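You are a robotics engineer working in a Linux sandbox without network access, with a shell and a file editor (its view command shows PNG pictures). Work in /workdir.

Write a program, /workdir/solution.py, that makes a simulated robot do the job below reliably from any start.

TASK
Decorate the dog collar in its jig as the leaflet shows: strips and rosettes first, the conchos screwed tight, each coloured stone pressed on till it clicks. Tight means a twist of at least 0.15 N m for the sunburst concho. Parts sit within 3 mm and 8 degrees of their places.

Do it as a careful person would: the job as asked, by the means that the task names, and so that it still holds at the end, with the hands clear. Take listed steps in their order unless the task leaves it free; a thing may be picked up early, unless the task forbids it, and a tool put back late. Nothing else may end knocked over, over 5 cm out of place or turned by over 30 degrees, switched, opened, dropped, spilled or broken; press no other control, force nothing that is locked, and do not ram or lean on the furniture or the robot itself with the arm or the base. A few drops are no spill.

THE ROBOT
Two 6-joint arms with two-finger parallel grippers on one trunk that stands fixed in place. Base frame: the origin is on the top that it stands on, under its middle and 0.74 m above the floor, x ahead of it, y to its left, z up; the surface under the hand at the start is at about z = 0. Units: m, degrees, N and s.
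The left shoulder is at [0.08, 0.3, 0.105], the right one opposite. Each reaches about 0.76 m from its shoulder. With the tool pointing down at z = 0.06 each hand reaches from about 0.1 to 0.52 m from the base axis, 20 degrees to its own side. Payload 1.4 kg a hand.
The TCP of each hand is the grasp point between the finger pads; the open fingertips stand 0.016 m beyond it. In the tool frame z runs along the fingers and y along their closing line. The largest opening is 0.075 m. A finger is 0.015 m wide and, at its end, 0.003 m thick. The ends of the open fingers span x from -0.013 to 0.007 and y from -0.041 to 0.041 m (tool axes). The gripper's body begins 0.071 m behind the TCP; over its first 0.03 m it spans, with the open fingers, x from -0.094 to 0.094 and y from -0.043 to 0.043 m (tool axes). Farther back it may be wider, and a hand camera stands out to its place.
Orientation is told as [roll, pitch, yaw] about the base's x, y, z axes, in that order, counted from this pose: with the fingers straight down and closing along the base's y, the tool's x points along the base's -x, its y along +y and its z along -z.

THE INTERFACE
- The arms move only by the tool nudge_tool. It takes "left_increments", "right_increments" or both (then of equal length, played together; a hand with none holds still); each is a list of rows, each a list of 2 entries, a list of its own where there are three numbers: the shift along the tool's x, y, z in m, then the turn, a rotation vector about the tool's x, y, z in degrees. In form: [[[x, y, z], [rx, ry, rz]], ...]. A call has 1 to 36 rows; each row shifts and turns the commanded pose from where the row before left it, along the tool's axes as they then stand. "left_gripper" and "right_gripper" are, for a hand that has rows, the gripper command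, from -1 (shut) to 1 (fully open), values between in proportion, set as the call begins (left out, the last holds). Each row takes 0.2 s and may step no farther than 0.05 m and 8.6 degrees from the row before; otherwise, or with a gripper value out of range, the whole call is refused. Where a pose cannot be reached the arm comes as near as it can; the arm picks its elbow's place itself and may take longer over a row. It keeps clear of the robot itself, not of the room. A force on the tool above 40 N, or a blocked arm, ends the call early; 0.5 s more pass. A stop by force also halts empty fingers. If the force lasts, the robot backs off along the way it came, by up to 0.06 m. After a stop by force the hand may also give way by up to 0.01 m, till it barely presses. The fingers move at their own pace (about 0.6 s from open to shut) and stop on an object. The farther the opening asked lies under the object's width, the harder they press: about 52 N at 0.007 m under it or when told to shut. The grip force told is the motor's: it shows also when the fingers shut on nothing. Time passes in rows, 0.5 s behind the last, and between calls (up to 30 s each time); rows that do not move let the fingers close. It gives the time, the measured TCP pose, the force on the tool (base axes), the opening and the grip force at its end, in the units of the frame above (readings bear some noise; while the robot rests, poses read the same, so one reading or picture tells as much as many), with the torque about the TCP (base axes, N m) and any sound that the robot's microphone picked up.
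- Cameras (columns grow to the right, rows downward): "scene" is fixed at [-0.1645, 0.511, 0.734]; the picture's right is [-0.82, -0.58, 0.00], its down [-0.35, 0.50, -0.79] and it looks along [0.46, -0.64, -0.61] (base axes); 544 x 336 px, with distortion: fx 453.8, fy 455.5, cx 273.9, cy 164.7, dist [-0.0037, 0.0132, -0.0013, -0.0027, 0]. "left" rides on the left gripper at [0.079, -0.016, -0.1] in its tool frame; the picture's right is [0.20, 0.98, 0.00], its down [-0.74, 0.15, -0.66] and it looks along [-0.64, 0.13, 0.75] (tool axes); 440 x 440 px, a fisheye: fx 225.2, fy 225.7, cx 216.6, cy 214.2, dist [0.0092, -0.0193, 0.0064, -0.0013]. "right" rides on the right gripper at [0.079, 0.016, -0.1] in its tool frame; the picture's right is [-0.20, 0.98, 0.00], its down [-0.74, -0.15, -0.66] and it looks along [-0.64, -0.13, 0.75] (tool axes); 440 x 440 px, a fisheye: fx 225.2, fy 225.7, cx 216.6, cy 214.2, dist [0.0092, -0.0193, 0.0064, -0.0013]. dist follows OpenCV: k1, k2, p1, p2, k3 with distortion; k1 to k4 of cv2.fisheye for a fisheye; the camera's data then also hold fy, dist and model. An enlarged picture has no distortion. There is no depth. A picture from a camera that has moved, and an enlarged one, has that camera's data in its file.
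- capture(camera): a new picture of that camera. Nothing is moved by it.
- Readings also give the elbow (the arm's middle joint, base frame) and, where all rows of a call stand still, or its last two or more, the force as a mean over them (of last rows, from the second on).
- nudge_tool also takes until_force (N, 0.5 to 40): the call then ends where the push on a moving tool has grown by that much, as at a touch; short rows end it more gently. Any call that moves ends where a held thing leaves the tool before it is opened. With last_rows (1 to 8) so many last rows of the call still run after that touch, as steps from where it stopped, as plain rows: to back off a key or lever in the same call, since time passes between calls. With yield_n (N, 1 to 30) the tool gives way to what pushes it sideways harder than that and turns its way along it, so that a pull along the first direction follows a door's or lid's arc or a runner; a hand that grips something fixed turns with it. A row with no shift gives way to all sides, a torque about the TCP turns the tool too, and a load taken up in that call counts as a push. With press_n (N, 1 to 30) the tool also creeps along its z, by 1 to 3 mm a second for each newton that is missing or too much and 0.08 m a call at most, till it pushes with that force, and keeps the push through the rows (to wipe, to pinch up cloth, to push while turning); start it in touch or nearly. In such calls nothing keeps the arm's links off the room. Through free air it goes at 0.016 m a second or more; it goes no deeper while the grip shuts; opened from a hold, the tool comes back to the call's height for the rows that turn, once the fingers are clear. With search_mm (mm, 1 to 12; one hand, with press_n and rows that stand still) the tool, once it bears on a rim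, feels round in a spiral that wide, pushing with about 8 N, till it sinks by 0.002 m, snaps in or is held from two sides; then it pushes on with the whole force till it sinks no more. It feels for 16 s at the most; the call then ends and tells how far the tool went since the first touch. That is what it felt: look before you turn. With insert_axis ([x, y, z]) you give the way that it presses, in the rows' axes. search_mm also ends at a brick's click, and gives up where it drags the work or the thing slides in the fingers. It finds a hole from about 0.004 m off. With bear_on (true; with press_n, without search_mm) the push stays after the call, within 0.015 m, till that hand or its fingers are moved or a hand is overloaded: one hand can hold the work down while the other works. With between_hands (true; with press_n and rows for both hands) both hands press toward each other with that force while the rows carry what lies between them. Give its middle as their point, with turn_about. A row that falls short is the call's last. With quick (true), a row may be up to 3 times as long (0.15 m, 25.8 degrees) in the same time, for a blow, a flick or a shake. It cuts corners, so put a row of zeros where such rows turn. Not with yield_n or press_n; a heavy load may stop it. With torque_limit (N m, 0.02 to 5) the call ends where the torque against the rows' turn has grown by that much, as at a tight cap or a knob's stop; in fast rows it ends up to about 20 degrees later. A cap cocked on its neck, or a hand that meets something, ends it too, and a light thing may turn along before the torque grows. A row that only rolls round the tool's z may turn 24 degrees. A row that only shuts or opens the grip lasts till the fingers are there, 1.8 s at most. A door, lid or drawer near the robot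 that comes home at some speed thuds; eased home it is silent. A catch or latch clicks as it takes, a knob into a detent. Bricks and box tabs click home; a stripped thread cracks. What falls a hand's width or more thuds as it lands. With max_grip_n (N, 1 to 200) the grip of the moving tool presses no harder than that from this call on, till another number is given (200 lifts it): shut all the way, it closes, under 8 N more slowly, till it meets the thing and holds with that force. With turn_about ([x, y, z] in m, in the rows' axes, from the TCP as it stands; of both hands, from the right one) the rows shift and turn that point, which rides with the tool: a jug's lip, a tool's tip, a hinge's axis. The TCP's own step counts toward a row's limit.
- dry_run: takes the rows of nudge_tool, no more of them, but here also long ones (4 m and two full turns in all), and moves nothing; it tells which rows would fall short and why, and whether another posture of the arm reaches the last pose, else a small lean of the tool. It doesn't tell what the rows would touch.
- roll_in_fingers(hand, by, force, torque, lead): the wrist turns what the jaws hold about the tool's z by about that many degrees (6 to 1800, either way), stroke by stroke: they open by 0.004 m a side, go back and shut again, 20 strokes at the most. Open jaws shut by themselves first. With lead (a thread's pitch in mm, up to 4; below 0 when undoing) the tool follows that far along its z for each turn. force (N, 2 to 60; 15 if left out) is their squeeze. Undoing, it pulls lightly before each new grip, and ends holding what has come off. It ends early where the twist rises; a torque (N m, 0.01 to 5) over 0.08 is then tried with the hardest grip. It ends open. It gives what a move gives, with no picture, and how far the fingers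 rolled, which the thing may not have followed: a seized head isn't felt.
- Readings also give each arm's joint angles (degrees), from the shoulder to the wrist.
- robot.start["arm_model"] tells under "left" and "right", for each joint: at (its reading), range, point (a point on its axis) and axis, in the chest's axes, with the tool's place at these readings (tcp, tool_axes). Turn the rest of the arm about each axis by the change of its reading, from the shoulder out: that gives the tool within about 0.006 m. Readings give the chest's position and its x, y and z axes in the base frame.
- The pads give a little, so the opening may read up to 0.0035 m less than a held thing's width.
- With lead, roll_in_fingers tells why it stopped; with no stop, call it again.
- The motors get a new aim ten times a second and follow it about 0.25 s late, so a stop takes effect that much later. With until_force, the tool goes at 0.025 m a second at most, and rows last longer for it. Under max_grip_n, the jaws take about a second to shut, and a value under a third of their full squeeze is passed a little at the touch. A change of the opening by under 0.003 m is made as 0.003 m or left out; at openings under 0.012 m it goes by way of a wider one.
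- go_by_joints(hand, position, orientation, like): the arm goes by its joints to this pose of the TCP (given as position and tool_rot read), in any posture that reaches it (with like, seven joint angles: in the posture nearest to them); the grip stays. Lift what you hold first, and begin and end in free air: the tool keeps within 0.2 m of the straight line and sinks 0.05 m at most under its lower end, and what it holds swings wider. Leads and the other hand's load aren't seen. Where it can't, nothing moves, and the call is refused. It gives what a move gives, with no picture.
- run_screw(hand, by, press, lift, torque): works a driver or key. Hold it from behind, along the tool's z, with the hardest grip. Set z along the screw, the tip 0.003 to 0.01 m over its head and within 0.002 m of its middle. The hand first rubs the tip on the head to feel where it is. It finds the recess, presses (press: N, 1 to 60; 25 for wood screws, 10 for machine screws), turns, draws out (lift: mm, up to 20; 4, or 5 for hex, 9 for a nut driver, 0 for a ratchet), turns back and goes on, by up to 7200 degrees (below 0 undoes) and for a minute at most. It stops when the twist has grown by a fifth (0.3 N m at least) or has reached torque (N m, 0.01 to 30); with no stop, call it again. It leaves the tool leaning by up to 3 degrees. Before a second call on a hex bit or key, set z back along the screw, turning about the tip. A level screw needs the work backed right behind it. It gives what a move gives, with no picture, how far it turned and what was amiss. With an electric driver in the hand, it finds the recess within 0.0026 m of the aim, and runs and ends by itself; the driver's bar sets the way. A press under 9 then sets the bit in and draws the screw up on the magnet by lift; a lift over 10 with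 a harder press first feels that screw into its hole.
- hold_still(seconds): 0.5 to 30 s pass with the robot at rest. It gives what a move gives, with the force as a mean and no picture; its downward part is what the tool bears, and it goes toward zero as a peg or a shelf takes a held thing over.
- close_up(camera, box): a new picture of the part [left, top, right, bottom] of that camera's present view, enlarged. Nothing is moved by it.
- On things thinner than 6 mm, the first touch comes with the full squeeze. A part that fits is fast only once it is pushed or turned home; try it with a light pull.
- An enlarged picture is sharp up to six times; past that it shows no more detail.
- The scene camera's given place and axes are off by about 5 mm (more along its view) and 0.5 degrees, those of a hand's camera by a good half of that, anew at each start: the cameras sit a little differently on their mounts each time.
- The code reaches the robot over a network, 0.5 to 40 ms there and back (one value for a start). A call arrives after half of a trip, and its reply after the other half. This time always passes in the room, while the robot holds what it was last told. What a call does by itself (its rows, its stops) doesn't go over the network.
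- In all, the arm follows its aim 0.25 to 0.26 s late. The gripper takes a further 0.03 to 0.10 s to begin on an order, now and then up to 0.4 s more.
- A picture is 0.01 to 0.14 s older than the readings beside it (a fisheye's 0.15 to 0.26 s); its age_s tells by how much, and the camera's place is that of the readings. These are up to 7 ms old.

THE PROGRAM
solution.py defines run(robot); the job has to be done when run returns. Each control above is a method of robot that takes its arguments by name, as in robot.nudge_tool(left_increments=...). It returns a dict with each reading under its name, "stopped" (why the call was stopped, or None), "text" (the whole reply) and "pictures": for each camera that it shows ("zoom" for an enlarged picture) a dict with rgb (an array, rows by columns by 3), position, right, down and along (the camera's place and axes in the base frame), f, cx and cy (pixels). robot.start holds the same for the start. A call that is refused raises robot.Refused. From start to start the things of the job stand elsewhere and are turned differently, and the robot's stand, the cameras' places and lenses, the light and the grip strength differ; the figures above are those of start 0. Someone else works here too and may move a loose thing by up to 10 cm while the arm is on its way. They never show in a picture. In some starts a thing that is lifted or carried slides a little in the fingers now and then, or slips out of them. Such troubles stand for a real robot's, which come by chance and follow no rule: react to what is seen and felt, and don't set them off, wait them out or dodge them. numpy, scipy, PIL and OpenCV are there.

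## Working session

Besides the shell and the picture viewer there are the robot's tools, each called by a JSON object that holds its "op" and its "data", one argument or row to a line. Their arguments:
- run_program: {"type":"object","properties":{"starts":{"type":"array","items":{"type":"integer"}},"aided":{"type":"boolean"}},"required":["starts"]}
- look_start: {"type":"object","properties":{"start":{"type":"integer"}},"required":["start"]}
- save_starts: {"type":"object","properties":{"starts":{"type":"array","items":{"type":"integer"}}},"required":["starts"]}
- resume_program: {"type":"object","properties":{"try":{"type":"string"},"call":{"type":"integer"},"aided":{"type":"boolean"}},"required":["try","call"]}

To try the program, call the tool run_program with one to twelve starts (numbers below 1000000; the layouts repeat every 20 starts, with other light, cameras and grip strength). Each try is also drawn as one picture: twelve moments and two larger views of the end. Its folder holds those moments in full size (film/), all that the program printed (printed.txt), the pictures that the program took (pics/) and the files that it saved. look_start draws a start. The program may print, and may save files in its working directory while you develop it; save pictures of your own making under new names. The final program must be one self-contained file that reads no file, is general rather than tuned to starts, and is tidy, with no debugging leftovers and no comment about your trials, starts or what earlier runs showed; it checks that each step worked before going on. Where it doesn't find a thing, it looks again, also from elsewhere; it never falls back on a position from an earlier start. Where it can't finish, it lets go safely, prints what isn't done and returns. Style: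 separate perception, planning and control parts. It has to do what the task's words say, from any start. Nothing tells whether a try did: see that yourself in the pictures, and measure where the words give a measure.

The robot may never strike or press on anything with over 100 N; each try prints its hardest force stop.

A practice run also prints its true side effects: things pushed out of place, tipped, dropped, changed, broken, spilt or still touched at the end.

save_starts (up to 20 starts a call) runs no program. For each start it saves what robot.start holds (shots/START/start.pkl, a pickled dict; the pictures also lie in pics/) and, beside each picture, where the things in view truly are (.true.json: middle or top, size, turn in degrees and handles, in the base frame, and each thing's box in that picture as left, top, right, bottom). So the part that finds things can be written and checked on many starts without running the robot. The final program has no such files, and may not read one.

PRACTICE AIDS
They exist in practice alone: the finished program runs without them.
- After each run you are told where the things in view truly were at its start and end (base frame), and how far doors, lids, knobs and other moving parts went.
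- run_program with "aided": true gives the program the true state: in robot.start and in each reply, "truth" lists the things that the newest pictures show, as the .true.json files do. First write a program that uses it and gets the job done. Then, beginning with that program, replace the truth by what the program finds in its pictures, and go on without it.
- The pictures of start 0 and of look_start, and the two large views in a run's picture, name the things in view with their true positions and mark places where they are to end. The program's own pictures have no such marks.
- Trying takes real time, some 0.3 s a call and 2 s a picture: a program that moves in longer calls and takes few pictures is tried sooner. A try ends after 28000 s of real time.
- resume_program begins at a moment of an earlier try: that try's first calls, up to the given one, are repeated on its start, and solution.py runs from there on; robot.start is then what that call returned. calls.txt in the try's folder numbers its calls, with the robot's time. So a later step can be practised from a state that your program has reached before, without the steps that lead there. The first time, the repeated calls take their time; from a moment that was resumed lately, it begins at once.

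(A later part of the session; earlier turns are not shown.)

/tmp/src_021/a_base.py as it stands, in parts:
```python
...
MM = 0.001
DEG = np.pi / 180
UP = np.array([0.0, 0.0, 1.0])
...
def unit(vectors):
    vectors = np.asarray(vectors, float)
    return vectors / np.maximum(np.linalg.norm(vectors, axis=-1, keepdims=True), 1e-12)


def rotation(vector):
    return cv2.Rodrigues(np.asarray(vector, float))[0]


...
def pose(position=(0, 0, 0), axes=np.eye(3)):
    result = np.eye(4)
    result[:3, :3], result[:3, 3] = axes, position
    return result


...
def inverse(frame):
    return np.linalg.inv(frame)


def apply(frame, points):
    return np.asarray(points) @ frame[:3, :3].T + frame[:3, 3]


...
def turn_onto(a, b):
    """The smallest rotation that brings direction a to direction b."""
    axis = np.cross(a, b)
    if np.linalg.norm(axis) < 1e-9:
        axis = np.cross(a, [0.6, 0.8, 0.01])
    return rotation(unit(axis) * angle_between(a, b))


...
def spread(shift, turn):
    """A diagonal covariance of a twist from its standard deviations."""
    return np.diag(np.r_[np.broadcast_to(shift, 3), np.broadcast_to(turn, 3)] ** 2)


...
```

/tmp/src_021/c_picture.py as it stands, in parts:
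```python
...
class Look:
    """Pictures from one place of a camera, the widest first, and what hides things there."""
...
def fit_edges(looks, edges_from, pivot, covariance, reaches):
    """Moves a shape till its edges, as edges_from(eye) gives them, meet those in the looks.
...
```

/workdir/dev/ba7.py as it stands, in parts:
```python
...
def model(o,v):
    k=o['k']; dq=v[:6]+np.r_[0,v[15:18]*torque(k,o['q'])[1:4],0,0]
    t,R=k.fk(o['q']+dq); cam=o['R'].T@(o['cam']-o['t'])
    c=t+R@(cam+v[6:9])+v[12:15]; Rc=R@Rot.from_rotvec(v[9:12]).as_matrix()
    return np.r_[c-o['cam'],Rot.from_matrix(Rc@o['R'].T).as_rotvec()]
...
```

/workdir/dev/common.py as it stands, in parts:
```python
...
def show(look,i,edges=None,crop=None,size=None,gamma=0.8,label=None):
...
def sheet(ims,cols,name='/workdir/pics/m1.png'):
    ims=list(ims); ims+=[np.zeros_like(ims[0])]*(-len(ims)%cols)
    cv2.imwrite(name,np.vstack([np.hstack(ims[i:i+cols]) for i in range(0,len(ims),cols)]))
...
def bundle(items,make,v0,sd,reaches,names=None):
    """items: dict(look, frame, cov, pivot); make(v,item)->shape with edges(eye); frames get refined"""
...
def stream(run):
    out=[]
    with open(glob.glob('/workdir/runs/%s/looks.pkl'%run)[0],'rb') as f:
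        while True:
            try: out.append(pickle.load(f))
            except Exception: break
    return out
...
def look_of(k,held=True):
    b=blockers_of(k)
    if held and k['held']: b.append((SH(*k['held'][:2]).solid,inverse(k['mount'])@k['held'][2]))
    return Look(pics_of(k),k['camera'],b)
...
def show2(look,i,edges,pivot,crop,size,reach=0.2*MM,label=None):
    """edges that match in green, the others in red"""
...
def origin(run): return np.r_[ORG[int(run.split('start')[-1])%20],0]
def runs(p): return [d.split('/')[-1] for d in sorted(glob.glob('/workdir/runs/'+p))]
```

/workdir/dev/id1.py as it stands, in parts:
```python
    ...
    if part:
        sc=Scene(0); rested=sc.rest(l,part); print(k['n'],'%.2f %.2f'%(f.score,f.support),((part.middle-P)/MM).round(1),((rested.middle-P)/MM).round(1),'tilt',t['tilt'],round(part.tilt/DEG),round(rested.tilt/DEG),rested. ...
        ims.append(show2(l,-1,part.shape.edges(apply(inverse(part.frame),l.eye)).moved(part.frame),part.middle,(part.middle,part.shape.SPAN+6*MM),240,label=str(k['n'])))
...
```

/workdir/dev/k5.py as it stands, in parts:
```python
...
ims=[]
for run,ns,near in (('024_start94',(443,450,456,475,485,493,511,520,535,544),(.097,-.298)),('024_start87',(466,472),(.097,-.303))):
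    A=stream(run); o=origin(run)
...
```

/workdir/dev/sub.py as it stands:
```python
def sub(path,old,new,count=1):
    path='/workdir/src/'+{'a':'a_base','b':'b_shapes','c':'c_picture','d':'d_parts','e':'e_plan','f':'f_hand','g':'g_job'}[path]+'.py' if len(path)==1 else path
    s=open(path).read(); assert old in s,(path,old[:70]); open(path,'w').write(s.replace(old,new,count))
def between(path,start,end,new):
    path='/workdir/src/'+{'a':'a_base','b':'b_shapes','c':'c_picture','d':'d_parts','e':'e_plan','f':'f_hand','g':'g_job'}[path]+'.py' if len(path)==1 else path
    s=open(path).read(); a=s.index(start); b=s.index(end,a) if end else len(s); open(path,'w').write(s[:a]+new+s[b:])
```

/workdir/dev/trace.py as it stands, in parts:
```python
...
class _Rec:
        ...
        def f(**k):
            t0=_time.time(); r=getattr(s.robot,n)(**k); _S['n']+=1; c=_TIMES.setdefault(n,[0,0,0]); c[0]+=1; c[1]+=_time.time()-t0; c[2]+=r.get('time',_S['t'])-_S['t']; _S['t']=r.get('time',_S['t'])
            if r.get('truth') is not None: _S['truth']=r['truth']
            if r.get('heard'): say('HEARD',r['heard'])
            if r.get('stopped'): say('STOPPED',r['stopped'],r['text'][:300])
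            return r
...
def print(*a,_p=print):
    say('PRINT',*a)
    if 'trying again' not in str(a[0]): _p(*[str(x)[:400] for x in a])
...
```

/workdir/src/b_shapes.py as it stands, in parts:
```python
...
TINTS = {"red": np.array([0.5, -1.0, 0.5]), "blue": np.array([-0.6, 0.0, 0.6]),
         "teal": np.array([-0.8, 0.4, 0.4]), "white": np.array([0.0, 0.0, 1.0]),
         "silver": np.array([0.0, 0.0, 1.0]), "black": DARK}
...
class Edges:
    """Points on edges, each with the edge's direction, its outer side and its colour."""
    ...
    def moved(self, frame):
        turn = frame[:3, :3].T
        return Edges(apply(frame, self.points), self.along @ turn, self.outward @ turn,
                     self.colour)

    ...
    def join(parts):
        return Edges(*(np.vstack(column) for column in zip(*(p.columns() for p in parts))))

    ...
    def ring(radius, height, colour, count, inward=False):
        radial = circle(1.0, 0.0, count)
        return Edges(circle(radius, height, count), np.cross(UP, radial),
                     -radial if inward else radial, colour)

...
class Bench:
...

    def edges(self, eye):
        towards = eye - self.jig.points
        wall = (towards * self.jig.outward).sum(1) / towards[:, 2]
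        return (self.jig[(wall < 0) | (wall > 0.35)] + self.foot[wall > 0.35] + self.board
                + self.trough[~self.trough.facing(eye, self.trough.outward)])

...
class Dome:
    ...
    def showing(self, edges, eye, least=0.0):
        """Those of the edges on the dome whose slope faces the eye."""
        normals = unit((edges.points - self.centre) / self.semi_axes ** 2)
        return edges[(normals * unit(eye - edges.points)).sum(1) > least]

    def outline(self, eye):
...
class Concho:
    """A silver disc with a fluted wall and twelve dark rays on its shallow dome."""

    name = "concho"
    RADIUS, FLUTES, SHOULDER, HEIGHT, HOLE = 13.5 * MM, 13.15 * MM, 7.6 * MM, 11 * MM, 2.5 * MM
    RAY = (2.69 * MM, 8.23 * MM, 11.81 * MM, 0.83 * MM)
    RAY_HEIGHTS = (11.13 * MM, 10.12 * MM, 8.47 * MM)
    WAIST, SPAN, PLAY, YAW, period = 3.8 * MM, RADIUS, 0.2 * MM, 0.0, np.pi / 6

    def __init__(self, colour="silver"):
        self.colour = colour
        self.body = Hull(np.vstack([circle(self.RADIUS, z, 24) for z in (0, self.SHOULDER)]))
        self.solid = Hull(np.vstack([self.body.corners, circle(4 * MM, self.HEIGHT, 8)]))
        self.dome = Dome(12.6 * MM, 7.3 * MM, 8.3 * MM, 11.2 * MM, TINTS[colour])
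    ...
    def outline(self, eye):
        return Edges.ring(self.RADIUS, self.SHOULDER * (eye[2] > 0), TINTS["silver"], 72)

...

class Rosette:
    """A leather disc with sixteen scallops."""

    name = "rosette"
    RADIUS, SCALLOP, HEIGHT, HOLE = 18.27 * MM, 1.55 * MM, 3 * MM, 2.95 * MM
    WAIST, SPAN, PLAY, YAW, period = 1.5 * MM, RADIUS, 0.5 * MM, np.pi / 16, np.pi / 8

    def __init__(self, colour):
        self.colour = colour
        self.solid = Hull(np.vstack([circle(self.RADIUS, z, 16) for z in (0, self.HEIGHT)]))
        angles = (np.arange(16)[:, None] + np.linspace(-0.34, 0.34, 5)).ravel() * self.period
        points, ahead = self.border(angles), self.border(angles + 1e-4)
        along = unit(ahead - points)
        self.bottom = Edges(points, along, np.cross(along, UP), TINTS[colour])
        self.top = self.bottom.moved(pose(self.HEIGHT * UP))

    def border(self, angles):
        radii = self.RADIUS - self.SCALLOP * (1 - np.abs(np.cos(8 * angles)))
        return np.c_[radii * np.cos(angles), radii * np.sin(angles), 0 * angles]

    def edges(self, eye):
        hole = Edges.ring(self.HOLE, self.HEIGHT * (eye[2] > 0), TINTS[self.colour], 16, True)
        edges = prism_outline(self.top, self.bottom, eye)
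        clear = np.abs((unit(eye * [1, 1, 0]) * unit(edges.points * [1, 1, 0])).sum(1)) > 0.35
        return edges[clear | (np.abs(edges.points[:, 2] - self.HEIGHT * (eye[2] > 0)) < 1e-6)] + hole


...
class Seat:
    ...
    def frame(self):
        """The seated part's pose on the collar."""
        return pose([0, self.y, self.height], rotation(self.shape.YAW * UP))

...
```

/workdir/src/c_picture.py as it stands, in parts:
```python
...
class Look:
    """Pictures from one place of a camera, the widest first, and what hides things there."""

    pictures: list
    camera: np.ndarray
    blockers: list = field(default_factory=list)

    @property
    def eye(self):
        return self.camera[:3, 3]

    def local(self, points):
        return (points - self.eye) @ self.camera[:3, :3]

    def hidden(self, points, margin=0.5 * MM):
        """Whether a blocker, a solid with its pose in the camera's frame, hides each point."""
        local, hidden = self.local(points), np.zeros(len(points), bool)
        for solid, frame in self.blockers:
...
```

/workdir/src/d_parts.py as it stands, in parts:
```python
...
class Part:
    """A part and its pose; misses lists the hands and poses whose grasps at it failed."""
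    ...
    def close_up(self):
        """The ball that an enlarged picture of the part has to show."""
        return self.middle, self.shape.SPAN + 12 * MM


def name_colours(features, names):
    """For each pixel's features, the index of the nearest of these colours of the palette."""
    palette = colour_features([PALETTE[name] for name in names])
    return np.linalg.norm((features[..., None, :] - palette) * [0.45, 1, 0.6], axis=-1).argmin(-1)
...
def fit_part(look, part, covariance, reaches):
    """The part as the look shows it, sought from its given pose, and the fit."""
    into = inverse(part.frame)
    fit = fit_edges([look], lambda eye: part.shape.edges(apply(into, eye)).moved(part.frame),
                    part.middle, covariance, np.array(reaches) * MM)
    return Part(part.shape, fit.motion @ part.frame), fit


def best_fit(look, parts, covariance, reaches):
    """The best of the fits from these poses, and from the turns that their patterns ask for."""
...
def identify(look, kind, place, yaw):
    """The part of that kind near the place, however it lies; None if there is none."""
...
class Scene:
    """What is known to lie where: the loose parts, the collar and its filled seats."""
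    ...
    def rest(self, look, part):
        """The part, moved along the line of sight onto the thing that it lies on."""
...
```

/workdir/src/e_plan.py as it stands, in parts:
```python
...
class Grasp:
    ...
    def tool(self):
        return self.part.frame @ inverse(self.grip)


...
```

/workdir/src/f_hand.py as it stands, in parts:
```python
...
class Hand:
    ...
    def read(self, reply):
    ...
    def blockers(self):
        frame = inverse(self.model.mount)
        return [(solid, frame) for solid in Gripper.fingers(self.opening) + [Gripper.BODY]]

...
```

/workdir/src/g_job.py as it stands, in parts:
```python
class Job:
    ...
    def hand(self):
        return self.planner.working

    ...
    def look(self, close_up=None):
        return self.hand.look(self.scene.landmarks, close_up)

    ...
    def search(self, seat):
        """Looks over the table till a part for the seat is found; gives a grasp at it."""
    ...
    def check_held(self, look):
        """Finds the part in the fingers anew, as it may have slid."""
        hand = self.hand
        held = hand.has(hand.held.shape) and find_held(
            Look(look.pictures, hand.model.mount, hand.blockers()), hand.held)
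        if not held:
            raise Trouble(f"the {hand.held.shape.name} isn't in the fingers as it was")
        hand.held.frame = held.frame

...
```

View /workdir/pics/m1.png

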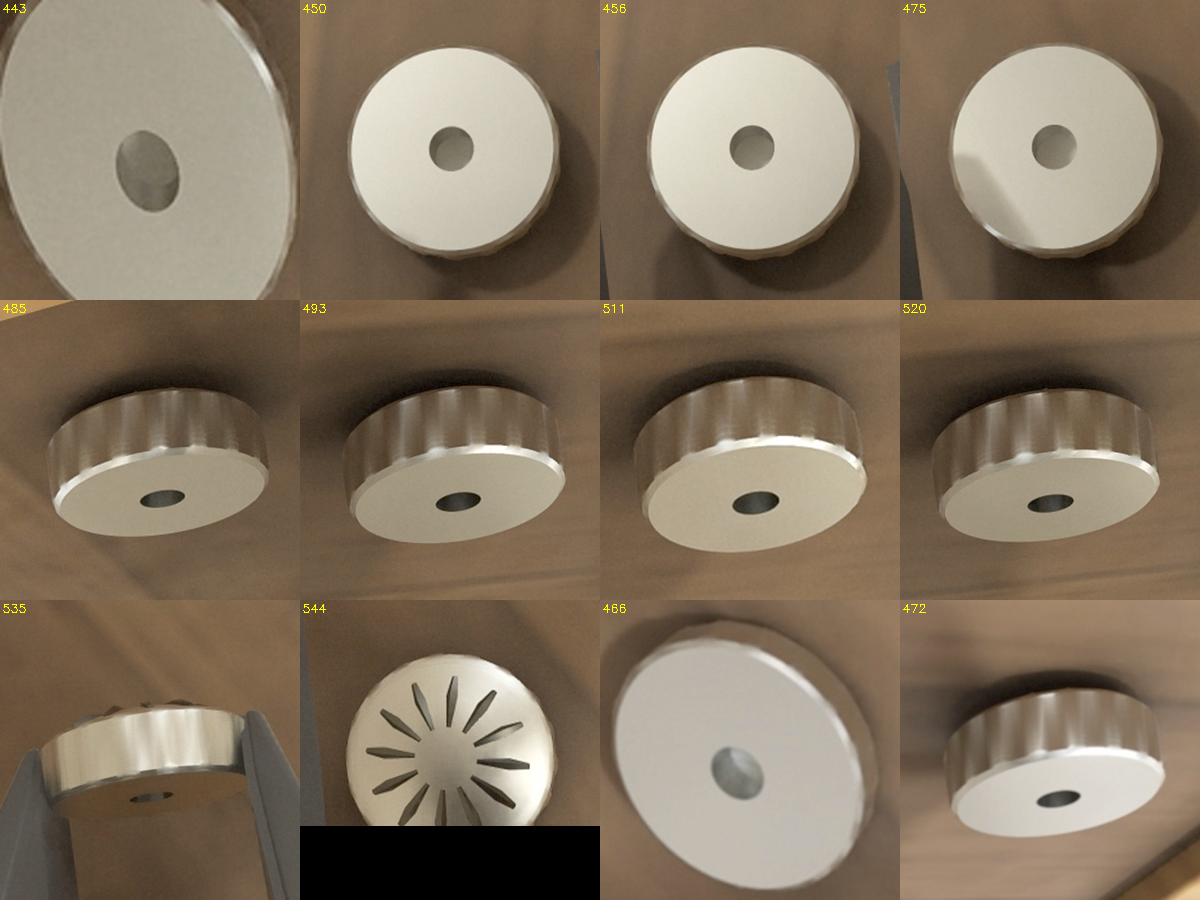

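```bash
cd /workdir/dev && cp -r ../src old/src_025 && cat id1.py && cat sub.py && python3 - <<'EOF'
from sub import *
between('b','''    def edges(self, eye):
        tint, rise = TINTS["silver"], unit(eye - self.WAIST * UP)[2]''','''class Rosette:''','''    def edges(self, eye, up):
        """Being a mirror, it stands out only where a face shows the sky and the next doesn't."""
        tint, rise = TINTS["silver"], unit(eye - self.WAIST * UP)[2]
        if rise > 0.55 and up[2] > 0.7:
            return self.outline(eye) + self.rays

        def shines(ring, normals):
            sight = unit(eye - ring.points)
            cosines = (normals * sight).sum(1)
            return (cosines > 0.05) & ((2 * cosines[:, None] * normals - sight) @ up > 0.05)

        hole = Edges.ring(self.HOLE, 0.0, tint, 16, inward=True)
        edges = [self.dome.showing(self.rays, eye, 0.3), hole[shines(hole, -UP)]]
        for height, end, slope in ((self.CHAMFER, -UP, 0.0), (self.SHOULDER, UP, 0.7)):
            rim = Edges.ring(self.FLUTES, height, tint, 96)
            wall, face = shines(rim, rim.outward), shines(rim, unit(end + slope * rim.outward))
            edges += [rim[face & ~wall], Edges(rim.points, rim.along, end, tint)[wall & ~face]]
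        return Edges.join(edges)


''')
sub('b','''    RAY = (2.69''','''    CHAMFER = 0.3 * MM
    RAY = (2.69''')
sub('b','''    def edges(self, eye):
        tint, chamfer =''','''    def edges(self, eye, up=UP):
        tint, chamfer =''')
sub('b','''    def edges(self, eye):
        hole = Edges.ring(self.HOLE, self.HEIGHT * (eye''','''    def edges(self, eye, up):
        hole = Edges.ring(self.HOLE, self.HEIGHT * (eye''')
sub('b','''    def edges(self, eye):
        holes = prism''','''    def edges(self, eye, up):
        holes = prism''')
sub('c','''    blockers: list = field(default_factory=list)

    @property
    def eye''','''    blockers: list = field(default_factory=list)
    up: np.ndarray = field(default_factory=UP.copy)

    @property
    def eye''')
sub('d','''    into = inverse(part.frame)
    fit = fit_edges([look], lambda eye: part.shape.edges(apply(into, eye)).moved(part.frame),
                    part.middle, covariance, np.array(reaches) * MM)''','''    fit = fit_edges([look], partial(part.edges, up=look.up), part.middle, covariance,
                    np.array(reaches) * MM)''')
sub('d','''        return self.middle, self.shape.SPAN + 12 * MM
''','''        return self.middle, self.shape.SPAN + 12 * MM

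    def edges(self, eye, up):
        into = inverse(self.frame)
        return self.shape.edges(apply(into, eye), into[:3, :3] @ up).moved(self.frame)
''')
sub('g','''            Look(look.pictures, hand.model.mount, hand.blockers()), hand.held)''','''            Look(look.pictures, hand.model.mount, hand.blockers(), UP @ hand.tool[:3, :3]), hand.held)''')
EOF
cat > k6.py <<'EOF'
from common import *
def truth_concho(k,o,near):
    return min((t for t in k['truth'] if 'concho' in t['name']),key=lambda t:np.linalg.norm(np.array(t['centre'])[:2]-o[:2]-near))
ims=[]
for run,ns,near in (('024_start94',(443,450,475,485,511,535),(.097,-.298)),('024_start87',(466,472,484,493,497,500,504),(.097,-.303))):
    A=stream(run); o=origin(run)
    for n in ns:
        k=min((k for k in A if len(k['pics'])>1),key=lambda k:abs(k['n']-n)); l=look_of(k,False); t=truth_concho(k,o,np.array(near))
        c=np.array(t['centre'])-o
        place=l.eye+(c-l.eye)*(0.012-l.eye[2])/(c-l.eye)[2] if c[2]<0.02 else c
        t0=time.time(); p=identify(l,'concho',place,0); dt=time.time()-t0
        if p and c[2]<0.02: p=Scene(0).rest(l,p)
        print(run,k['n'],c/MM,t.get('tilt'),'->',p and ((p.middle-c)/MM,round(p.tilt/DEG)),'%.2f %.2f'%(identify.fit.score,identify.fit.support),'%.1fs'%dt)
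        ims.append(show2(l,-1,p.edges(l.eye,UP),p.middle,(c,0.02),300,0.4*MM,'%d'%k['n']) if p else show(l,-1,None,(c,0.02),300,0.7,'%d'%k['n']))
sheet(ims,4)
EOF
python3 k6.py
```

```text
from common import *
# identify parts near the middle of the enlarged pictures; usage: id1.py RUN kind lo hi [step]
run,kind,lo,hi=sys.argv[1],sys.argv[2],int(sys.argv[3]),int(sys.argv[4]); O=origin(run); ims=[]; rng=np.random.default_rng(0)
A=[k for k in stream(run) if lo<=k['n']<=hi and len(k['pics'])>1 and not k['held']]; cnt=0
for k in A:
    l=look_of(k); p=l.pictures[-1]
    c=[t for t in k['truth'] if kind in t['name'] and 'centre' in t and np.linalg.norm(p.project(l.local(np.array(t['centre'])-O))-p.size/2)<p.size[0]/5]
    if not c: continue
    cnt+=1
    if len(sys.argv)>5 and cnt%int(sys.argv[5]): continue
    t=c[0]; P=np.array(t['centre'])-O; ray=P-l.eye; place=l.eye+ray*(0.012-l.eye[2])/ray[2]+np.r_[rng.normal(0,1.5*MM,2),0]
    t0=time.time(); part=identify(l,kind,place,(t['yaw']+90)*DEG if kind=='strip' else 0.0); f=identify.fit; dt=time.time()-t0
    if part:
        sc=Scene(0); rested=sc.rest(l,part); print(k['n'],'%.2f %.2f'%(f.score,f.support),((part.middle-P)/MM).round(1),((rested.middle-P)/MM).round(1),'tilt',t['tilt'],round(part.tilt/DEG),round(rested.tilt/DEG),rested.frame[:3,2].round(1),'%.1fs'%dt)
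        ims.append(show2(l,-1,part.shape.edges(apply(inverse(part.frame),l.eye)).moved(part.frame),part.middle,(part.middle,part.shape.SPAN+6*MM),240,label=str(k['n'])))
    else: print(k['n'],'None %.2f'%f.score)
if ims: sheet(ims[:10],5)
def sub(path,old,new,count=1):
    path='/workdir/src/'+{'a':'a_base','b':'b_shapes','c':'c_picture','d':'d_parts','e':'e_plan','f':'f_hand','g':'g_job'}[path]+'.py' if len(path)==1 else path
    s=open(path).read(); assert old in s,(path,old[:70]); open(path,'w').write(s.replace(old,new,count))
def between(path,start,end,new):
    path='/workdir/src/'+{'a':'a_base','b':'b_shapes','c':'c_picture','d':'d_parts','e':'e_plan','f':'f_hand','g':'g_job'}[path]+'.py' if len(path)==1 else path
    s=open(path).read(); a=s.index(start); b=s.index(end,a) if end else len(s); open(path,'w').write(s[:a]+new+s[b:])
024_start94 443 [  98. -297.    5.] 180 -> (array([ 0.1 , -0.23,  0.85]), 174) 0.65 0.77 2.8s
024_start94 450 [  98. -297.    5.] 180 -> (array([-0.46,  0.54,  1.73]), 155) 0.77 0.91 4.0s
024_start94 475 [  98. -297.    5.] 180 -> (array([0.4 , 0.68, 1.8 ]), 156) 0.70 0.83 4.0s
024_start94 485 [  98. -297.    5.] 180 -> (array([ 0.07, -1.25,  0.59]), 178) 0.72 0.85 3.3s
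024_start94 511 [  94. -297.    5.] 180 -> (array([ 1.4 , -0.22,  0.54]), 178) 0.69 0.81 2.8s
024_start94 535 [  84. -302.   30.] 94 -> (array([ 0.44, -1.81, -5.89]), 91) 0.66 0.94 3.5s
024_start87 466 [  83. -300.    5.] 180 -> (array([0.19, 0.48, 0.56]), 177) 0.66 0.78 3.4s
024_start87 472 [  83. -300.    5.] 180 -> (array([0.43, 0.56, 0.59]), 178) 0.69 0.81 4.1s
024_start87 484 [  99. -304.   27.] 93 -> (array([-0.48, -0.22, -5.22]), 92) 0.66 0.94 3.7s
024_start87 493 [  97. -303.   13.] 90 -> (array([-2.1 ,  0.74,  0.52]), 92) 0.56 0.80 3.0s
024_start87 497 [  97. -303.   13.] 90 -> (array([-0.81, -0.79,  0.71]), 86) 0.64 0.90 3.2s
024_start87 500 [  97. -303.   13.] 90 -> (array([-0.57, -1.1 ,  0.81]), 85) 0.58 0.80 3.1s
024_start87 504 [  97. -303.   13.] 90 -> (array([-1.38, -1.73,  1.04]), 82) 0.62 0.91 3.1s
```

View /workdir/pics/m1.png

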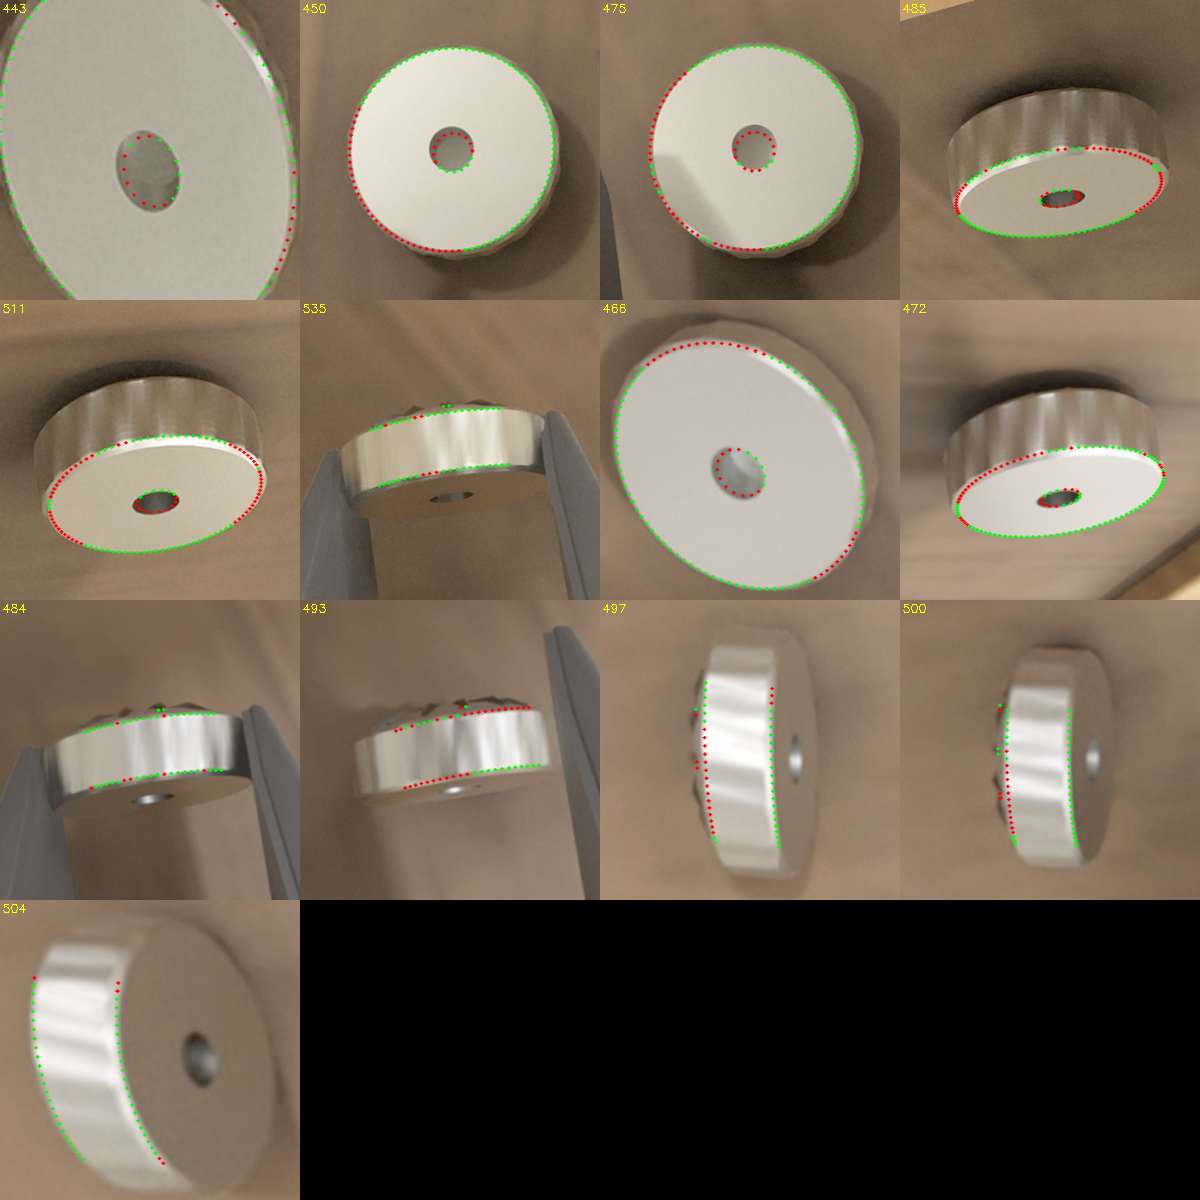

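```bash
cd /workdir/dev && python3 - <<'EOF'
from sub import *
between('b','''        hole = Edges.ring(self.HOLE, 0.0, tint, 16, inward=True)
        edges = [self.dome''','''class Rosette:''','''        hole = Edges.ring(self.HOLE, 0.0, tint, 16, inward=True)
        edges = [self.dome.showing(self.rays, eye, 0.3), hole[shines(hole, -UP)]]
        for end, slope, face_rim, wall_rim in self.RIMS:
            face, wall = (Edges.ring(radius * MM, height * MM, tint, 96)
                          for radius, height in (face_rim, wall_rim))
            on_face, on_wall = shines(face, unit(end + slope * face.outward)), shines(wall, wall.outward)
            edges += [face[on_face & ~on_wall],
                      Edges(wall.points, wall.along, end, tint)[on_wall & ~on_face]]
        return Edges.join(edges)


''')
sub('b','''    CHAMFER = 0.3 * MM
''','''    # For the back and the dome: the way it faces, its slope at the rim, and the radius and
    # height in millimetres at which it ends and at which the wall begins.
    RIMS = ((-UP, 0.0, (12.8, 0.0), (13.15, 0.5)), (UP, 0.7, (13.15, 7.6), (13.15, 7.5)))
''')
EOF
cat > k7.py <<'EOF'
from common import *
def truth_concho(k,o,near):
    return min((t for t in k['truth'] if 'concho' in t['name']),key=lambda t:np.linalg.norm(np.array(t['centre'])[:2]-o[:2]-near))
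items=[]
for run,ns,near in (('024_start94',(443,450,456,475,485,493,511,520,535),(.097,-.298)),('024_start87',(466,472,484,493,497,500,504),(.097,-.303))):
    A=stream(run); o=origin(run)
    for n in ns:
        k=min((k for k in A if len(k['pics'])>1),key=lambda k:abs(k['n']-n)); l=look_of(k,False); t=truth_concho(k,o,np.array(near))
        c=np.array(t['centre'])-o+[0,0,0.0005]
        if t['tilt']==180: F=pose(c,np.diag([1,-1,-1.]))@pose(-5.5*MM*UP); cov=spread([1.5*MM,1.5*MM,0.7*MM],0.5*DEG)
        else:
            place=l.eye+(c-l.eye)*(0.012-l.eye[2])/(c-l.eye)[2] if c[2]<0.02 else c
            p=identify(l,'concho',place,0); ax=unit(p.frame[:3,2]*[1,1,0]); F=pose(c,turn_onto(p.frame[:3,2],ax)@p.frame[:3,:3])@pose(-5.5*MM*UP); cov=spread([1*MM,1*MM,0.7*MM],[2*DEG,2*DEG,4*DEG])
        items.append(dict(look=l,frame=F,cov=cov,pivot=c,key=len(items),up=F[2,:3]))
class W:
    def __init__(s,c,up): s.c,s.up=c,up
    def edges(s,eye): return s.c.edges(eye,s.up)
def make(v,it):
    c=Concho(); c.HOLE=v[0]*MM; c.RIMS=((-UP,0.0,(v[1],0.0),(13.15,v[2])),(UP,0.7,(13.15,7.6),(13.15,v[3]))); return W(c,it['up'])
bundle(items,make,[2.7,12.8,0.5,7.5],[.5,.5,.5,.5],(2,1.2,.8,.5,.4,.3,.3),['hole','back','z0','z1'])
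EOF
python3 k7.py
```

```text
Traceback (most recent call last):
  File "/workdir/dev/k7.py", line 13, in <module>
    p=identify(l,'concho',place,0); ax=unit(p.frame[:3,2]*[1,1,0]); F=pose(c,turn_onto(p.frame[:3,2],ax)@p.frame[:3,:3])@pose(-5.5*MM*UP); cov=spread([1*MM,1*MM,0.7*MM],[2*DEG,2*DEG,4*DEG])
                                            ^^^^^^^
AttributeError: 'NoneType' object has no attribute 'frame'
```

```bash
cd /workdir/dev && python3 k6.py
```

```text
024_start94 443 [  98. -297.    5.] 180 -> (array([0.22, 0.07, 0.87]), 177) 0.66 0.78 2.9s
024_start94 450 [  98. -297.    5.] 180 -> (array([-0.01,  0.24,  1.74]), 163) 0.77 0.91 3.5s
024_start94 475 [  98. -297.    5.] 180 -> (array([0.66, 0.24, 1.75]), 162) 0.73 0.86 3.6s
024_start94 485 [  98. -297.    5.] 180 -> (array([ 0.76, -0.49,  0.59]), 177) 0.67 0.79 3.7s
024_start94 511 [  94. -297.    5.] 180 -> (array([ 0.82, -0.83,  0.54]), 177) 0.66 0.78 3.4s
024_start94 535 [  84. -302.   30.] 94 -> (array([ 0.47, -0.03, -0.26]), 93) 0.64 0.93 3.5s
024_start87 466 [  83. -300.    5.] 180 -> (array([0.42, 0.44, 0.55]), 173) 0.64 0.76 3.1s
024_start87 472 [  83. -300.    5.] 180 -> (array([-0.34,  0.26,  0.59]), 178) 0.67 0.79 3.5s
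024_start87 484 [  99. -304.   27.] 93 -> (array([-0.4 ,  0.61, -0.22]), 92) 0.66 0.94 3.2s
024_start87 493 [  97. -303.   13.] 90 -> (array([-2.35,  0.49,  0.51]), 91) 0.54 0.75 3.4s
024_start87 497 [  97. -303.   13.] 90 -> None 0.39 0.54 3.0s
024_start87 500 [  97. -303.   13.] 90 -> None 0.37 0.53 2.9s
024_start87 504 [  97. -303.   13.] 90 -> (array([-3.71, -0.94,  1.11]), 83) 0.50 0.72 2.8s
```

```bash
cd /workdir/dev && python3 - <<'EOF'
from sub import *
between('b','''        def shines(ring, normals):''','''class Rosette:''','''        def shines(ring, normals):
            sight = unit(eye - ring.points)
            cosines = (normals * sight).sum(1)
            return (cosines > 0.05) & ((2 * cosines[:, None] * normals - sight) @ up > 0.05)

        hole = Edges.ring(self.HOLE, 0.0, tint, 16, inward=True)
        edges = [self.dome.showing(self.rays, eye, 0.3), hole[shines(hole, -UP)]]
        slopes = unit(np.diff(self.PROFILE, axis=0))
        for corner, before, after in zip(self.PROFILE[1:], slopes, slopes[1:]):
            rim = Edges.ring(*corner, tint, 96)
            first, second = (shines(rim, z * rim.outward - r * UP) for r, z in (before, after))
            edges += [Edges(rim.points, rim.along, r * rim.outward + z * UP, tint)[ends]
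                      for (r, z), ends in ((before, first & ~second), (-after, second & ~first))]
        return Edges.join(edges)


''')
between('b','''    # For the back and the dome: the way''','''    RAY = (2.69''','''    # Radius and height along its section, from the middle of its back to the dome.
    PROFILE = np.array([[0, 0], [12.7, 0], [13.25, 0.55], [13.25, 7.4], [12.6, 8.3], [9, 9.9]]) * MM
''')
sub('b','''RADIUS, FLUTES, SHOULDER, HEIGHT, HOLE = 13.5 * MM, 13.15 * MM, 7.6 * MM, 11 * MM, 2.5 * MM''','''RADIUS, SHOULDER, HEIGHT, HOLE = 13.5 * MM, 7.6 * MM, 11 * MM, 2.8 * MM''')
s=open('k7.py').read()
s=s[:s.index('def make')]+'''def make(v,it):
    c=Concho(); c.HOLE=v[0]*MM; c.PROFILE=np.array([[0,0],[v[1],0],[v[2],v[3]],[v[2],v[4]],[v[5],v[6]],[9,9.9]])*MM; return W(c,it['up'])
bundle(items,make,[2.8,12.7,13.25,.55,7.4,12.6,8.3],[.5,.5,.2,.3,.4,.3,.3],(2,1.2,.8,.5,.4,.3,.3),['hole','back','wall','z0','z1','r2','z2'])
'''
open('k7.py','w').write(s)
EOF
python3 k6.py; python3 k7.py
```

```text
024_start94 443 [  98. -297.    5.] 180 -> (array([0.32, 0.3 , 0.58]), 175) 0.85 1.00 2.4s
024_start94 450 [  98. -297.    5.] 180 -> (array([ 0.72, -0.46,  0.92]), 177) 0.64 0.76 3.0s
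024_start94 475 [  98. -297.    5.] 180 -> (array([ 0.59, -0.78,  0.9 ]), 178) 0.65 0.77 3.5s
024_start94 485 [  98. -297.    5.] 180 -> (array([ 0.42, -1.56,  0.53]), 179) 0.79 0.93 4.5s
024_start94 511 [  94. -297.    5.] 180 -> (array([ 1.6 , -0.19,  0.53]), 178) 0.78 0.92 4.6s
024_start94 535 [  84. -302.   30.] 94 -> (array([0.24, 0.44, 2.29]), 92) 0.67 0.98 4.0s
024_start87 466 [  83. -300.    5.] 180 -> (array([0.55, 0.32, 0.55]), 176) 0.81 0.96 4.0s
024_start87 472 [  83. -300.    5.] 180 -> (array([0.73, 0.27, 0.53]), 179) 0.79 0.93 5.0s
024_start87 484 [  99. -304.   27.] 93 -> (array([0.32, 0.5 , 1.89]), 91) 0.62 0.91 4.6s
024_start87 493 [  97. -303.   13.] 90 -> (array([-0.  , -0.87,  0.76]), 85) 0.61 0.82 4.5s
024_start87 497 [  97. -303.   13.] 90 -> (array([-0.33,  2.6 ,  0.55]), 90) 0.48 0.62 3.1s
024_start87 500 [  97. -303.   13.] 90 -> (array([ 0.88, -0.77,  0.61]), 89) 0.61 0.87 2.9s
024_start87 504 [  97. -303.   13.] 90 -> (array([-0.62, -1.56,  0.78]), 86) 0.70 1.00 3.2s
median res 0.082 support [0.99 0.99 1.   0.9  0.87 0.88 0.89 0.88 0.93 0.94 0.87 0.91 0.85 0.11 0.79 0.96]
hole=2.86(0.01) back=12.98(0.01) wall=13.60(0.01) z0=0.64(0.01) z1=7.59(0.02) r2=12.60(0.30) z2=8.30(0.30)
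```

View /workdir/pics/m1.png

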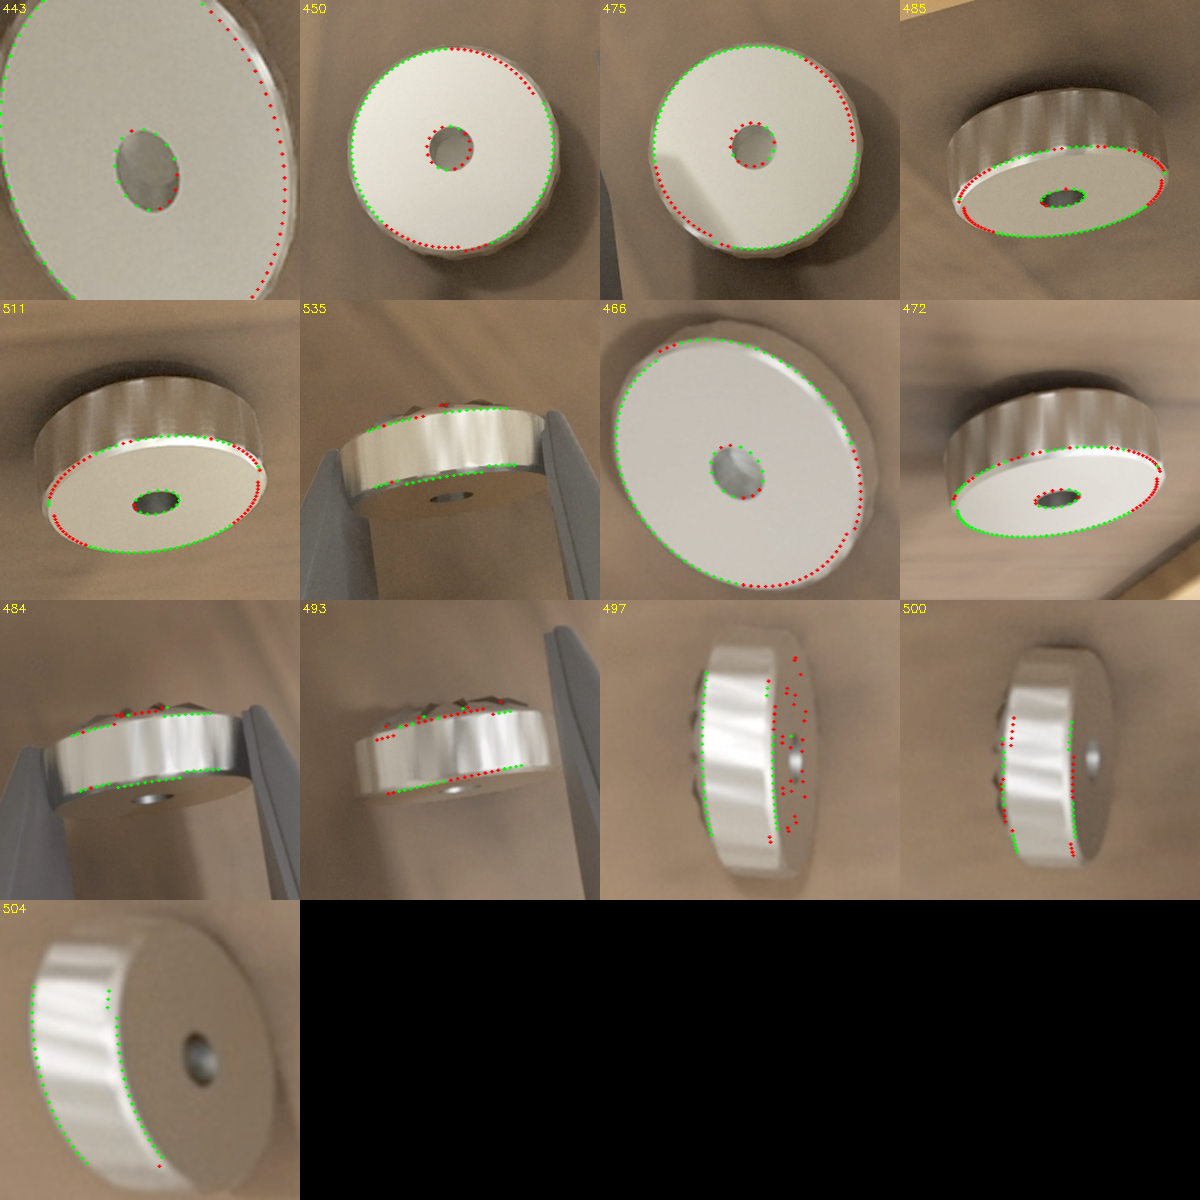

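```bash
cd /workdir/dev && python3 - <<'EOF'
from sub import *
sub('b','[[0, 0], [12.7, 0], [13.25, 0.55], [13.25, 7.4], [12.6, 8.3], [9, 9.9]]','[[0, 0], [12.9, 0], [13.5, 0.6], [13.5, 7.6], [12.6, 8.3], [9, 9.9]]')
sub('b','11 * MM, 2.8 * MM\n','11 * MM, 2.85 * MM\n')
EOF
python3 k6.py; cat > k8.py <<'EOF'
from common import *
k=min((k for k in stream('024_start87') if len(k['pics'])>1),key=lambda k:abs(k['n']-497)); l=look_of(k,False)
c=np.array([.097,-.303,.0135]); sh=Concho(); ims=[]
for yaw in range(0,360,30):
    F=pose(c,rotation(yaw*DEG*UP)@rotation([0,np.pi/2,0]))@pose(-sh.HEIGHT/2*UP)
    p,fit=best_fit(l,[Part(sh,F)],spread(4*MM,[8*DEG,8*DEG,12*DEG]),(5,3.5,2.5,1.5,1,.6,.4))
    print(yaw,(p.middle-c)/MM,p.frame[:3,2],'%.2f %.2f'%(fit.score,fit.support),fit.in_view)
EOF
python3 k8.py
```

```text
024_start94 443 [  98. -297.    5.] 180 -> (array([0.09, 0.16, 0.56]), 177) 0.85 1.00 3.2s
024_start94 450 [  98. -297.    5.] 180 -> (array([ 0.78, -0.85,  0.93]), 173) 0.64 0.75 4.5s
024_start94 475 [  98. -297.    5.] 180 -> (array([ 0.62, -1.11,  0.9 ]), 173) 0.63 0.74 4.7s
024_start94 485 [  98. -297.    5.] 180 -> (array([ 0.43, -1.59,  0.53]), 179) 0.79 0.93 4.7s
024_start94 511 [  94. -297.    5.] 180 -> (array([ 1.58, -0.38,  0.54]), 179) 0.78 0.92 4.0s
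024_start94 535 [  84. -302.   30.] 94 -> (array([ 0.14,  0.54, -0.45]), 93) 0.69 1.00 4.3s
024_start87 466 [  83. -300.    5.] 180 -> (array([0.38, 0.47, 0.53]), 179) 0.81 0.96 4.0s
024_start87 472 [  83. -300.    5.] 180 -> (array([0.7 , 0.44, 0.54]), 180) 0.79 0.93 4.8s
024_start87 484 [  99. -304.   27.] 93 -> (array([-0.35,  0.73, -0.58]), 92) 0.68 0.96 4.7s
024_start87 493 [  97. -303.   13.] 90 -> (array([-0.04, -0.  ,  0.5 ]), 91) 0.61 0.86 4.4s
024_start87 497 [  97. -303.   13.] 90 -> (array([ 0.16, -0.37,  0.45]), 90) 0.59 0.85 3.5s
024_start87 500 [  97. -303.   13.] 90 -> (array([-0.6 , -0.29,  0.47]), 89) 0.62 0.91 3.6s
024_start87 504 [  97. -303.   13.] 90 -> (array([-0.01, -0.92,  0.55]), 89) 0.70 1.00 3.4s
0 [-2.6   2.26 -2.45] [ 1.   -0.03 -0.06] 0.11 0.15 46
30 [-1.05  2.7   4.76] [ 0.28  0.95 -0.15] 0.33 0.43 60
60 [-1.66  2.97  4.98] [ 0.28  0.95 -0.15] 0.31 0.42 60
90 [-0.59  3.    5.47] [ 0.27  0.95 -0.13] 0.33 0.44 59
120 [ 1.56 -0.85  0.43] [-0.13  0.97 -0.19] 0.14 0.18 68
150 [1.51 0.15 0.6 ] [-0.75  0.66  0.07] 0.11 0.13 115
180 [ 2.62 -0.55 -0.52] [-0.97 -0.22 -0.04] 0.15 0.19 67
210 [ 0.55 -0.49 -0.12] [-0.71 -0.7   0.03] 0.13 0.18 56
240 [-0.44 -0.25 -0.07] [-0.29 -0.96  0.  ] 0.57 0.82 45
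270 [-0.06 -0.08  0.38] [-0.27 -0.96 -0.01] 0.59 0.85 46
300 [4.81 3.26 0.35] [ 0.3  -0.95 -0.06] 0.14 0.20 46
330 [-0.28  2.52 -1.06] [ 0.77 -0.63  0.03] 0.12 0.18 44
```

```bash
cd /workdir/dev && cat > k9.py <<'EOF'
from common import *
import re,os
os.environ['OMP_NUM_THREADS']='1'; cv2.setNumThreads(1)
part=int(sys.argv[1]); out=[]
for run in runs('024_*')[part::2]+runs('023_*')[part::2]:
    A=stream(run); o=origin(run); by={k['n']:k for k in A if len(k['pics'])>1}; done=[]
    for line in open('/workdir/runs/%s/verbose.txt'%run):
        m=re.match(r'(\d+)\s+discover (concho|stone) \[([^\]]*)\] (.*) ([\d.]+)$',line)
        if not m or int(m[1]) not in by: continue
        if not ('None' in m[4] or 'concho' in m[4]): continue
        k=by[int(m[1])]; place=np.r_[np.array(re.findall(r'-?\d+\.\d',m[3]),float)*MM,0.012]
        if sum(np.linalg.norm(place-d)<0.01 for d in done)>=2: continue
        done.append(place)
        l=look_of(k); p=identify(l,'concho',place,0); f=identify.fit
        if p: p=Scene(0).rest(l,p)
        t=min((t for t in k['truth'] if 'centre' in t),key=lambda t:np.linalg.norm(np.array(t['centre'])-o-place)); c=np.array(t['centre'])-o
        real='concho' in t['name'] and np.linalg.norm(c-place)<0.02
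        print('REAL' if real else 'none',run,m[1],m[2],(place[:2]/MM).round(),t['name'] if np.linalg.norm(c-place)<0.03 else '-',t.get('tilt'),'old',m[5],'new %.2f %.2f'%(f.score,f.support),p and (((p.middle-c*real)/MM).round(1),round(p.tilt/DEG)),flush=True)
EOF
(OMP_NUM_THREADS=1 python3 k9.py 0 > /tmp/k9_0.txt 2>&1 &) ; (OMP_NUM_THREADS=1 python3 k9.py 1 > /tmp/k9_1.txt 2>&1 &) ; sleep 420; cat /tmp/k9_?.txt | wc -l; cat /tmp/k9_?.txt | grep -v "None$" | grep "^none" | cut -c1-170 | head -50
```

```text
249
none 024_start100 465 stone [  26. -289.] - 0 old 0.21 new 0.46 0.59 (array([  27.2, -288.6,    6.4]), 148)
none 024_start100 665 stone [  15. -223.] - 0 old 0.40 new 0.51 0.65 (array([  41.4, -203.1,   26. ]), 144)
none 024_start100 667 stone [  15. -202.] - 0 old 0.37 new 0.52 0.67 (array([  41.5, -183.4,   26. ]), 144)
none 024_start100 668 stone [  15. -174.] - 0 old 0.42 new 0.55 0.71 (array([  41.4, -158.7,   26. ]), 144)
none 024_start85 791 stone [ 15. 160.] stone stud 0 old 0.42 new 0.43 0.60 (array([ 15.2, 159. ,  10.2]), 34)
none 024_start85 793 stone [ 15. 132.] leather overlay strip 0 old 0.45 new 0.43 0.60 (array([ 15.6, 130.9,  10.4]), 33)
none 024_start94 494 stone [  57. -216.] - 0 old 0.16 new 0.59 0.80 (array([  52.8, -221.2,   11.8]), 32)
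none 024_start94 521 stone [ 226. -251.] - 0 old 0.17 new 0.42 0.57 (array([ 215.2, -252.4,   13.6]), 103)
none 024_start84 39 stone [254. 160.] - 0 old 0.37 new 0.45 0.58 (array([253.3, 162.4,  10.8]), 136)
none 024_start86 337 stone [167.  70.] - 0 old 0.10 new 0.45 0.58 (array([157.7,  62.5,  21.1]), 116)
none 024_start86 348 stone [167. 152.] - 0 old 0.21 new 0.47 0.59 (array([162.3, 152.3,  10.4]), 116)
none 024_start88 451 stone [ 244. -238.] - 0 old 0.25 new 0.51 0.80 (array([ 245.7, -235.5,   13.6]), 101)
none 024_start88 863 stone [ 15. -22.] leather rosette 0 old 0.38 new 0.44 0.62 (array([ 15.4, -20.9,   9.8]), 34)
none 024_start88 865 stone [  15. -114.] leather overlay strip 0 old 0.45 new 0.44 0.62 (array([  15.6, -114. ,    9.6]), 33)
none 024_start96 459 stone [-1. 58.] leather rosette 0 old 0.32 new 0.52 0.63 (array([11.3, 72.7, 21.4]), 6)
none 024_start96 465 stone [15. 85.] - 0 old 0.37 new 0.44 0.64 (array([15. , 83.1, 10. ]), 35)
none 024_start96 662 stone [15.  0.] leather rosette 0 old 0.41 new 0.42 0.61 (array([16.5, -0.6, 11.1]), 34)
none 024_start96 663 stone [ 15. -29.] - 0 old 0.38 new 0.43 0.61 (array([ 15.3, -31.1,  10.4]), 33)
none 024_start96 766 stone [ 15. 106.] stone stud 0 old 0.41 new 0.49 0.69 (array([ 15.2, 108.7,   9.7]), 34)
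none 024_start96 848 stone [  15. -226.] - 0 old 0.38 new 0.48 0.70 (array([  12.6, -224.3,    7.9]), 36)
none 024_start96 849 stone [  15. -192.] - 0 old 0.38 new 0.44 0.65 (array([  12.8, -191. ,    8. ]), 36)
none 024_start98 468 stone [ -24. -289.] - 0 old 0.21 new 0.51 0.65 (array([ -24.3, -290.1,    5. ]), 148)
```

```bash
sleep 200; cd /workdir/dev; pgrep -f k9.py; cat /tmp/k9_?.txt | wc -l; cat /tmp/k9_?.txt | grep -v "None$" | grep "^none 023" | awk '{for(i=1;i<=NF;i++) if($i=="new" && $(i+2)>0.66) print}' | cut -c1-170 | head -50; python3 - <<'EOF'
import re
import numpy as np
L=[l for f in('/tmp/k9_0.txt','/tmp/k9_1.txt') for l in open(f) if l.startswith('REAL')]
S=np.array([[float(x) for x in re.search(r'old ([\d.]+) new ([\d.]+) ([\d.]+)',l).groups()] for l in L])
print(len(L),np.percentile(S,[0,5,25,50],axis=0))
for l,s in zip(L,S):
    if s[2]<0.72 or s[1]<s[0]-0.08: print(l.strip()[:170])
EOF
```

```text
9372
9374
376
none 023_start55 147 stone [ 260. -242.] - 0 old 0.21 new 0.49 0.68 (array([ 264.3, -239.9,   13.8]), 84)
none 023_start55 176 stone [ 15. -94.] - 0 old 0.43 new 0.56 0.73 (array([ 42.8, -81.9,  26.2]), 144)
none 023_start55 177 stone [  15. -130.] leather overlay strip 0 old 0.41 new 0.56 0.71 (array([  43.2, -111.5,   26.2]), 144)
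none 023_start65 164 stone [  20. -289.] - 0 old 0.41 new 0.52 0.68 (array([  18.5, -261.5,   26.2]), 144)
none 023_start65 966 stone [15.  4.] leather rosette 0 old 0.39 new 0.48 0.69 (array([16.9,  2.8, 10.5]), 34)
none 023_start68 29 stone [259. 171.] - 0 old 0.26 new 0.49 0.67 (array([264.1, 173.6,  14.2]), 80)
79 [[0.17  0.14  0.2  ]
 [0.268 0.343 0.455]
 [0.765 0.77  0.865]
 [0.82  0.82  0.93 ]]
REAL 024_start87 472 concho [  83. -300.] sunburst concho 180 old 0.50 new 0.39 0.46 None
REAL 024_start87 540 concho [  94. -313.] sunburst concho 90 old 0.27 new 0.49 0.68 (array([-3.1, -2.8,  1.5]), 73)
REAL 024_start94 544 concho [  87. -305.] sunburst concho 0 old 0.17 new 0.14 0.20 None
REAL 023_start55 42 stone [ 46. 285.] sunburst concho 0 old 0.30 new 0.38 0.50 None
REAL 024_start86 9 concho [  58. -140.] sunburst concho 24 old 0.31 new 0.39 0.46 None
REAL 023_start62 29 stone [100. 297.] sunburst concho 0 old 0.30 new 0.35 0.46 None
REAL 023_start65 329 concho [129.  22.] sunburst concho 0 old 0.25 new 0.28 0.40 None
REAL 023_start65 464 concho [218. -80.] sunburst concho 0 old 0.77 new 0.28 0.41 None
REAL 023_start65 630 concho [  58. -273.] sunburst concho 0 old 0.24 new 0.27 0.39 None
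```

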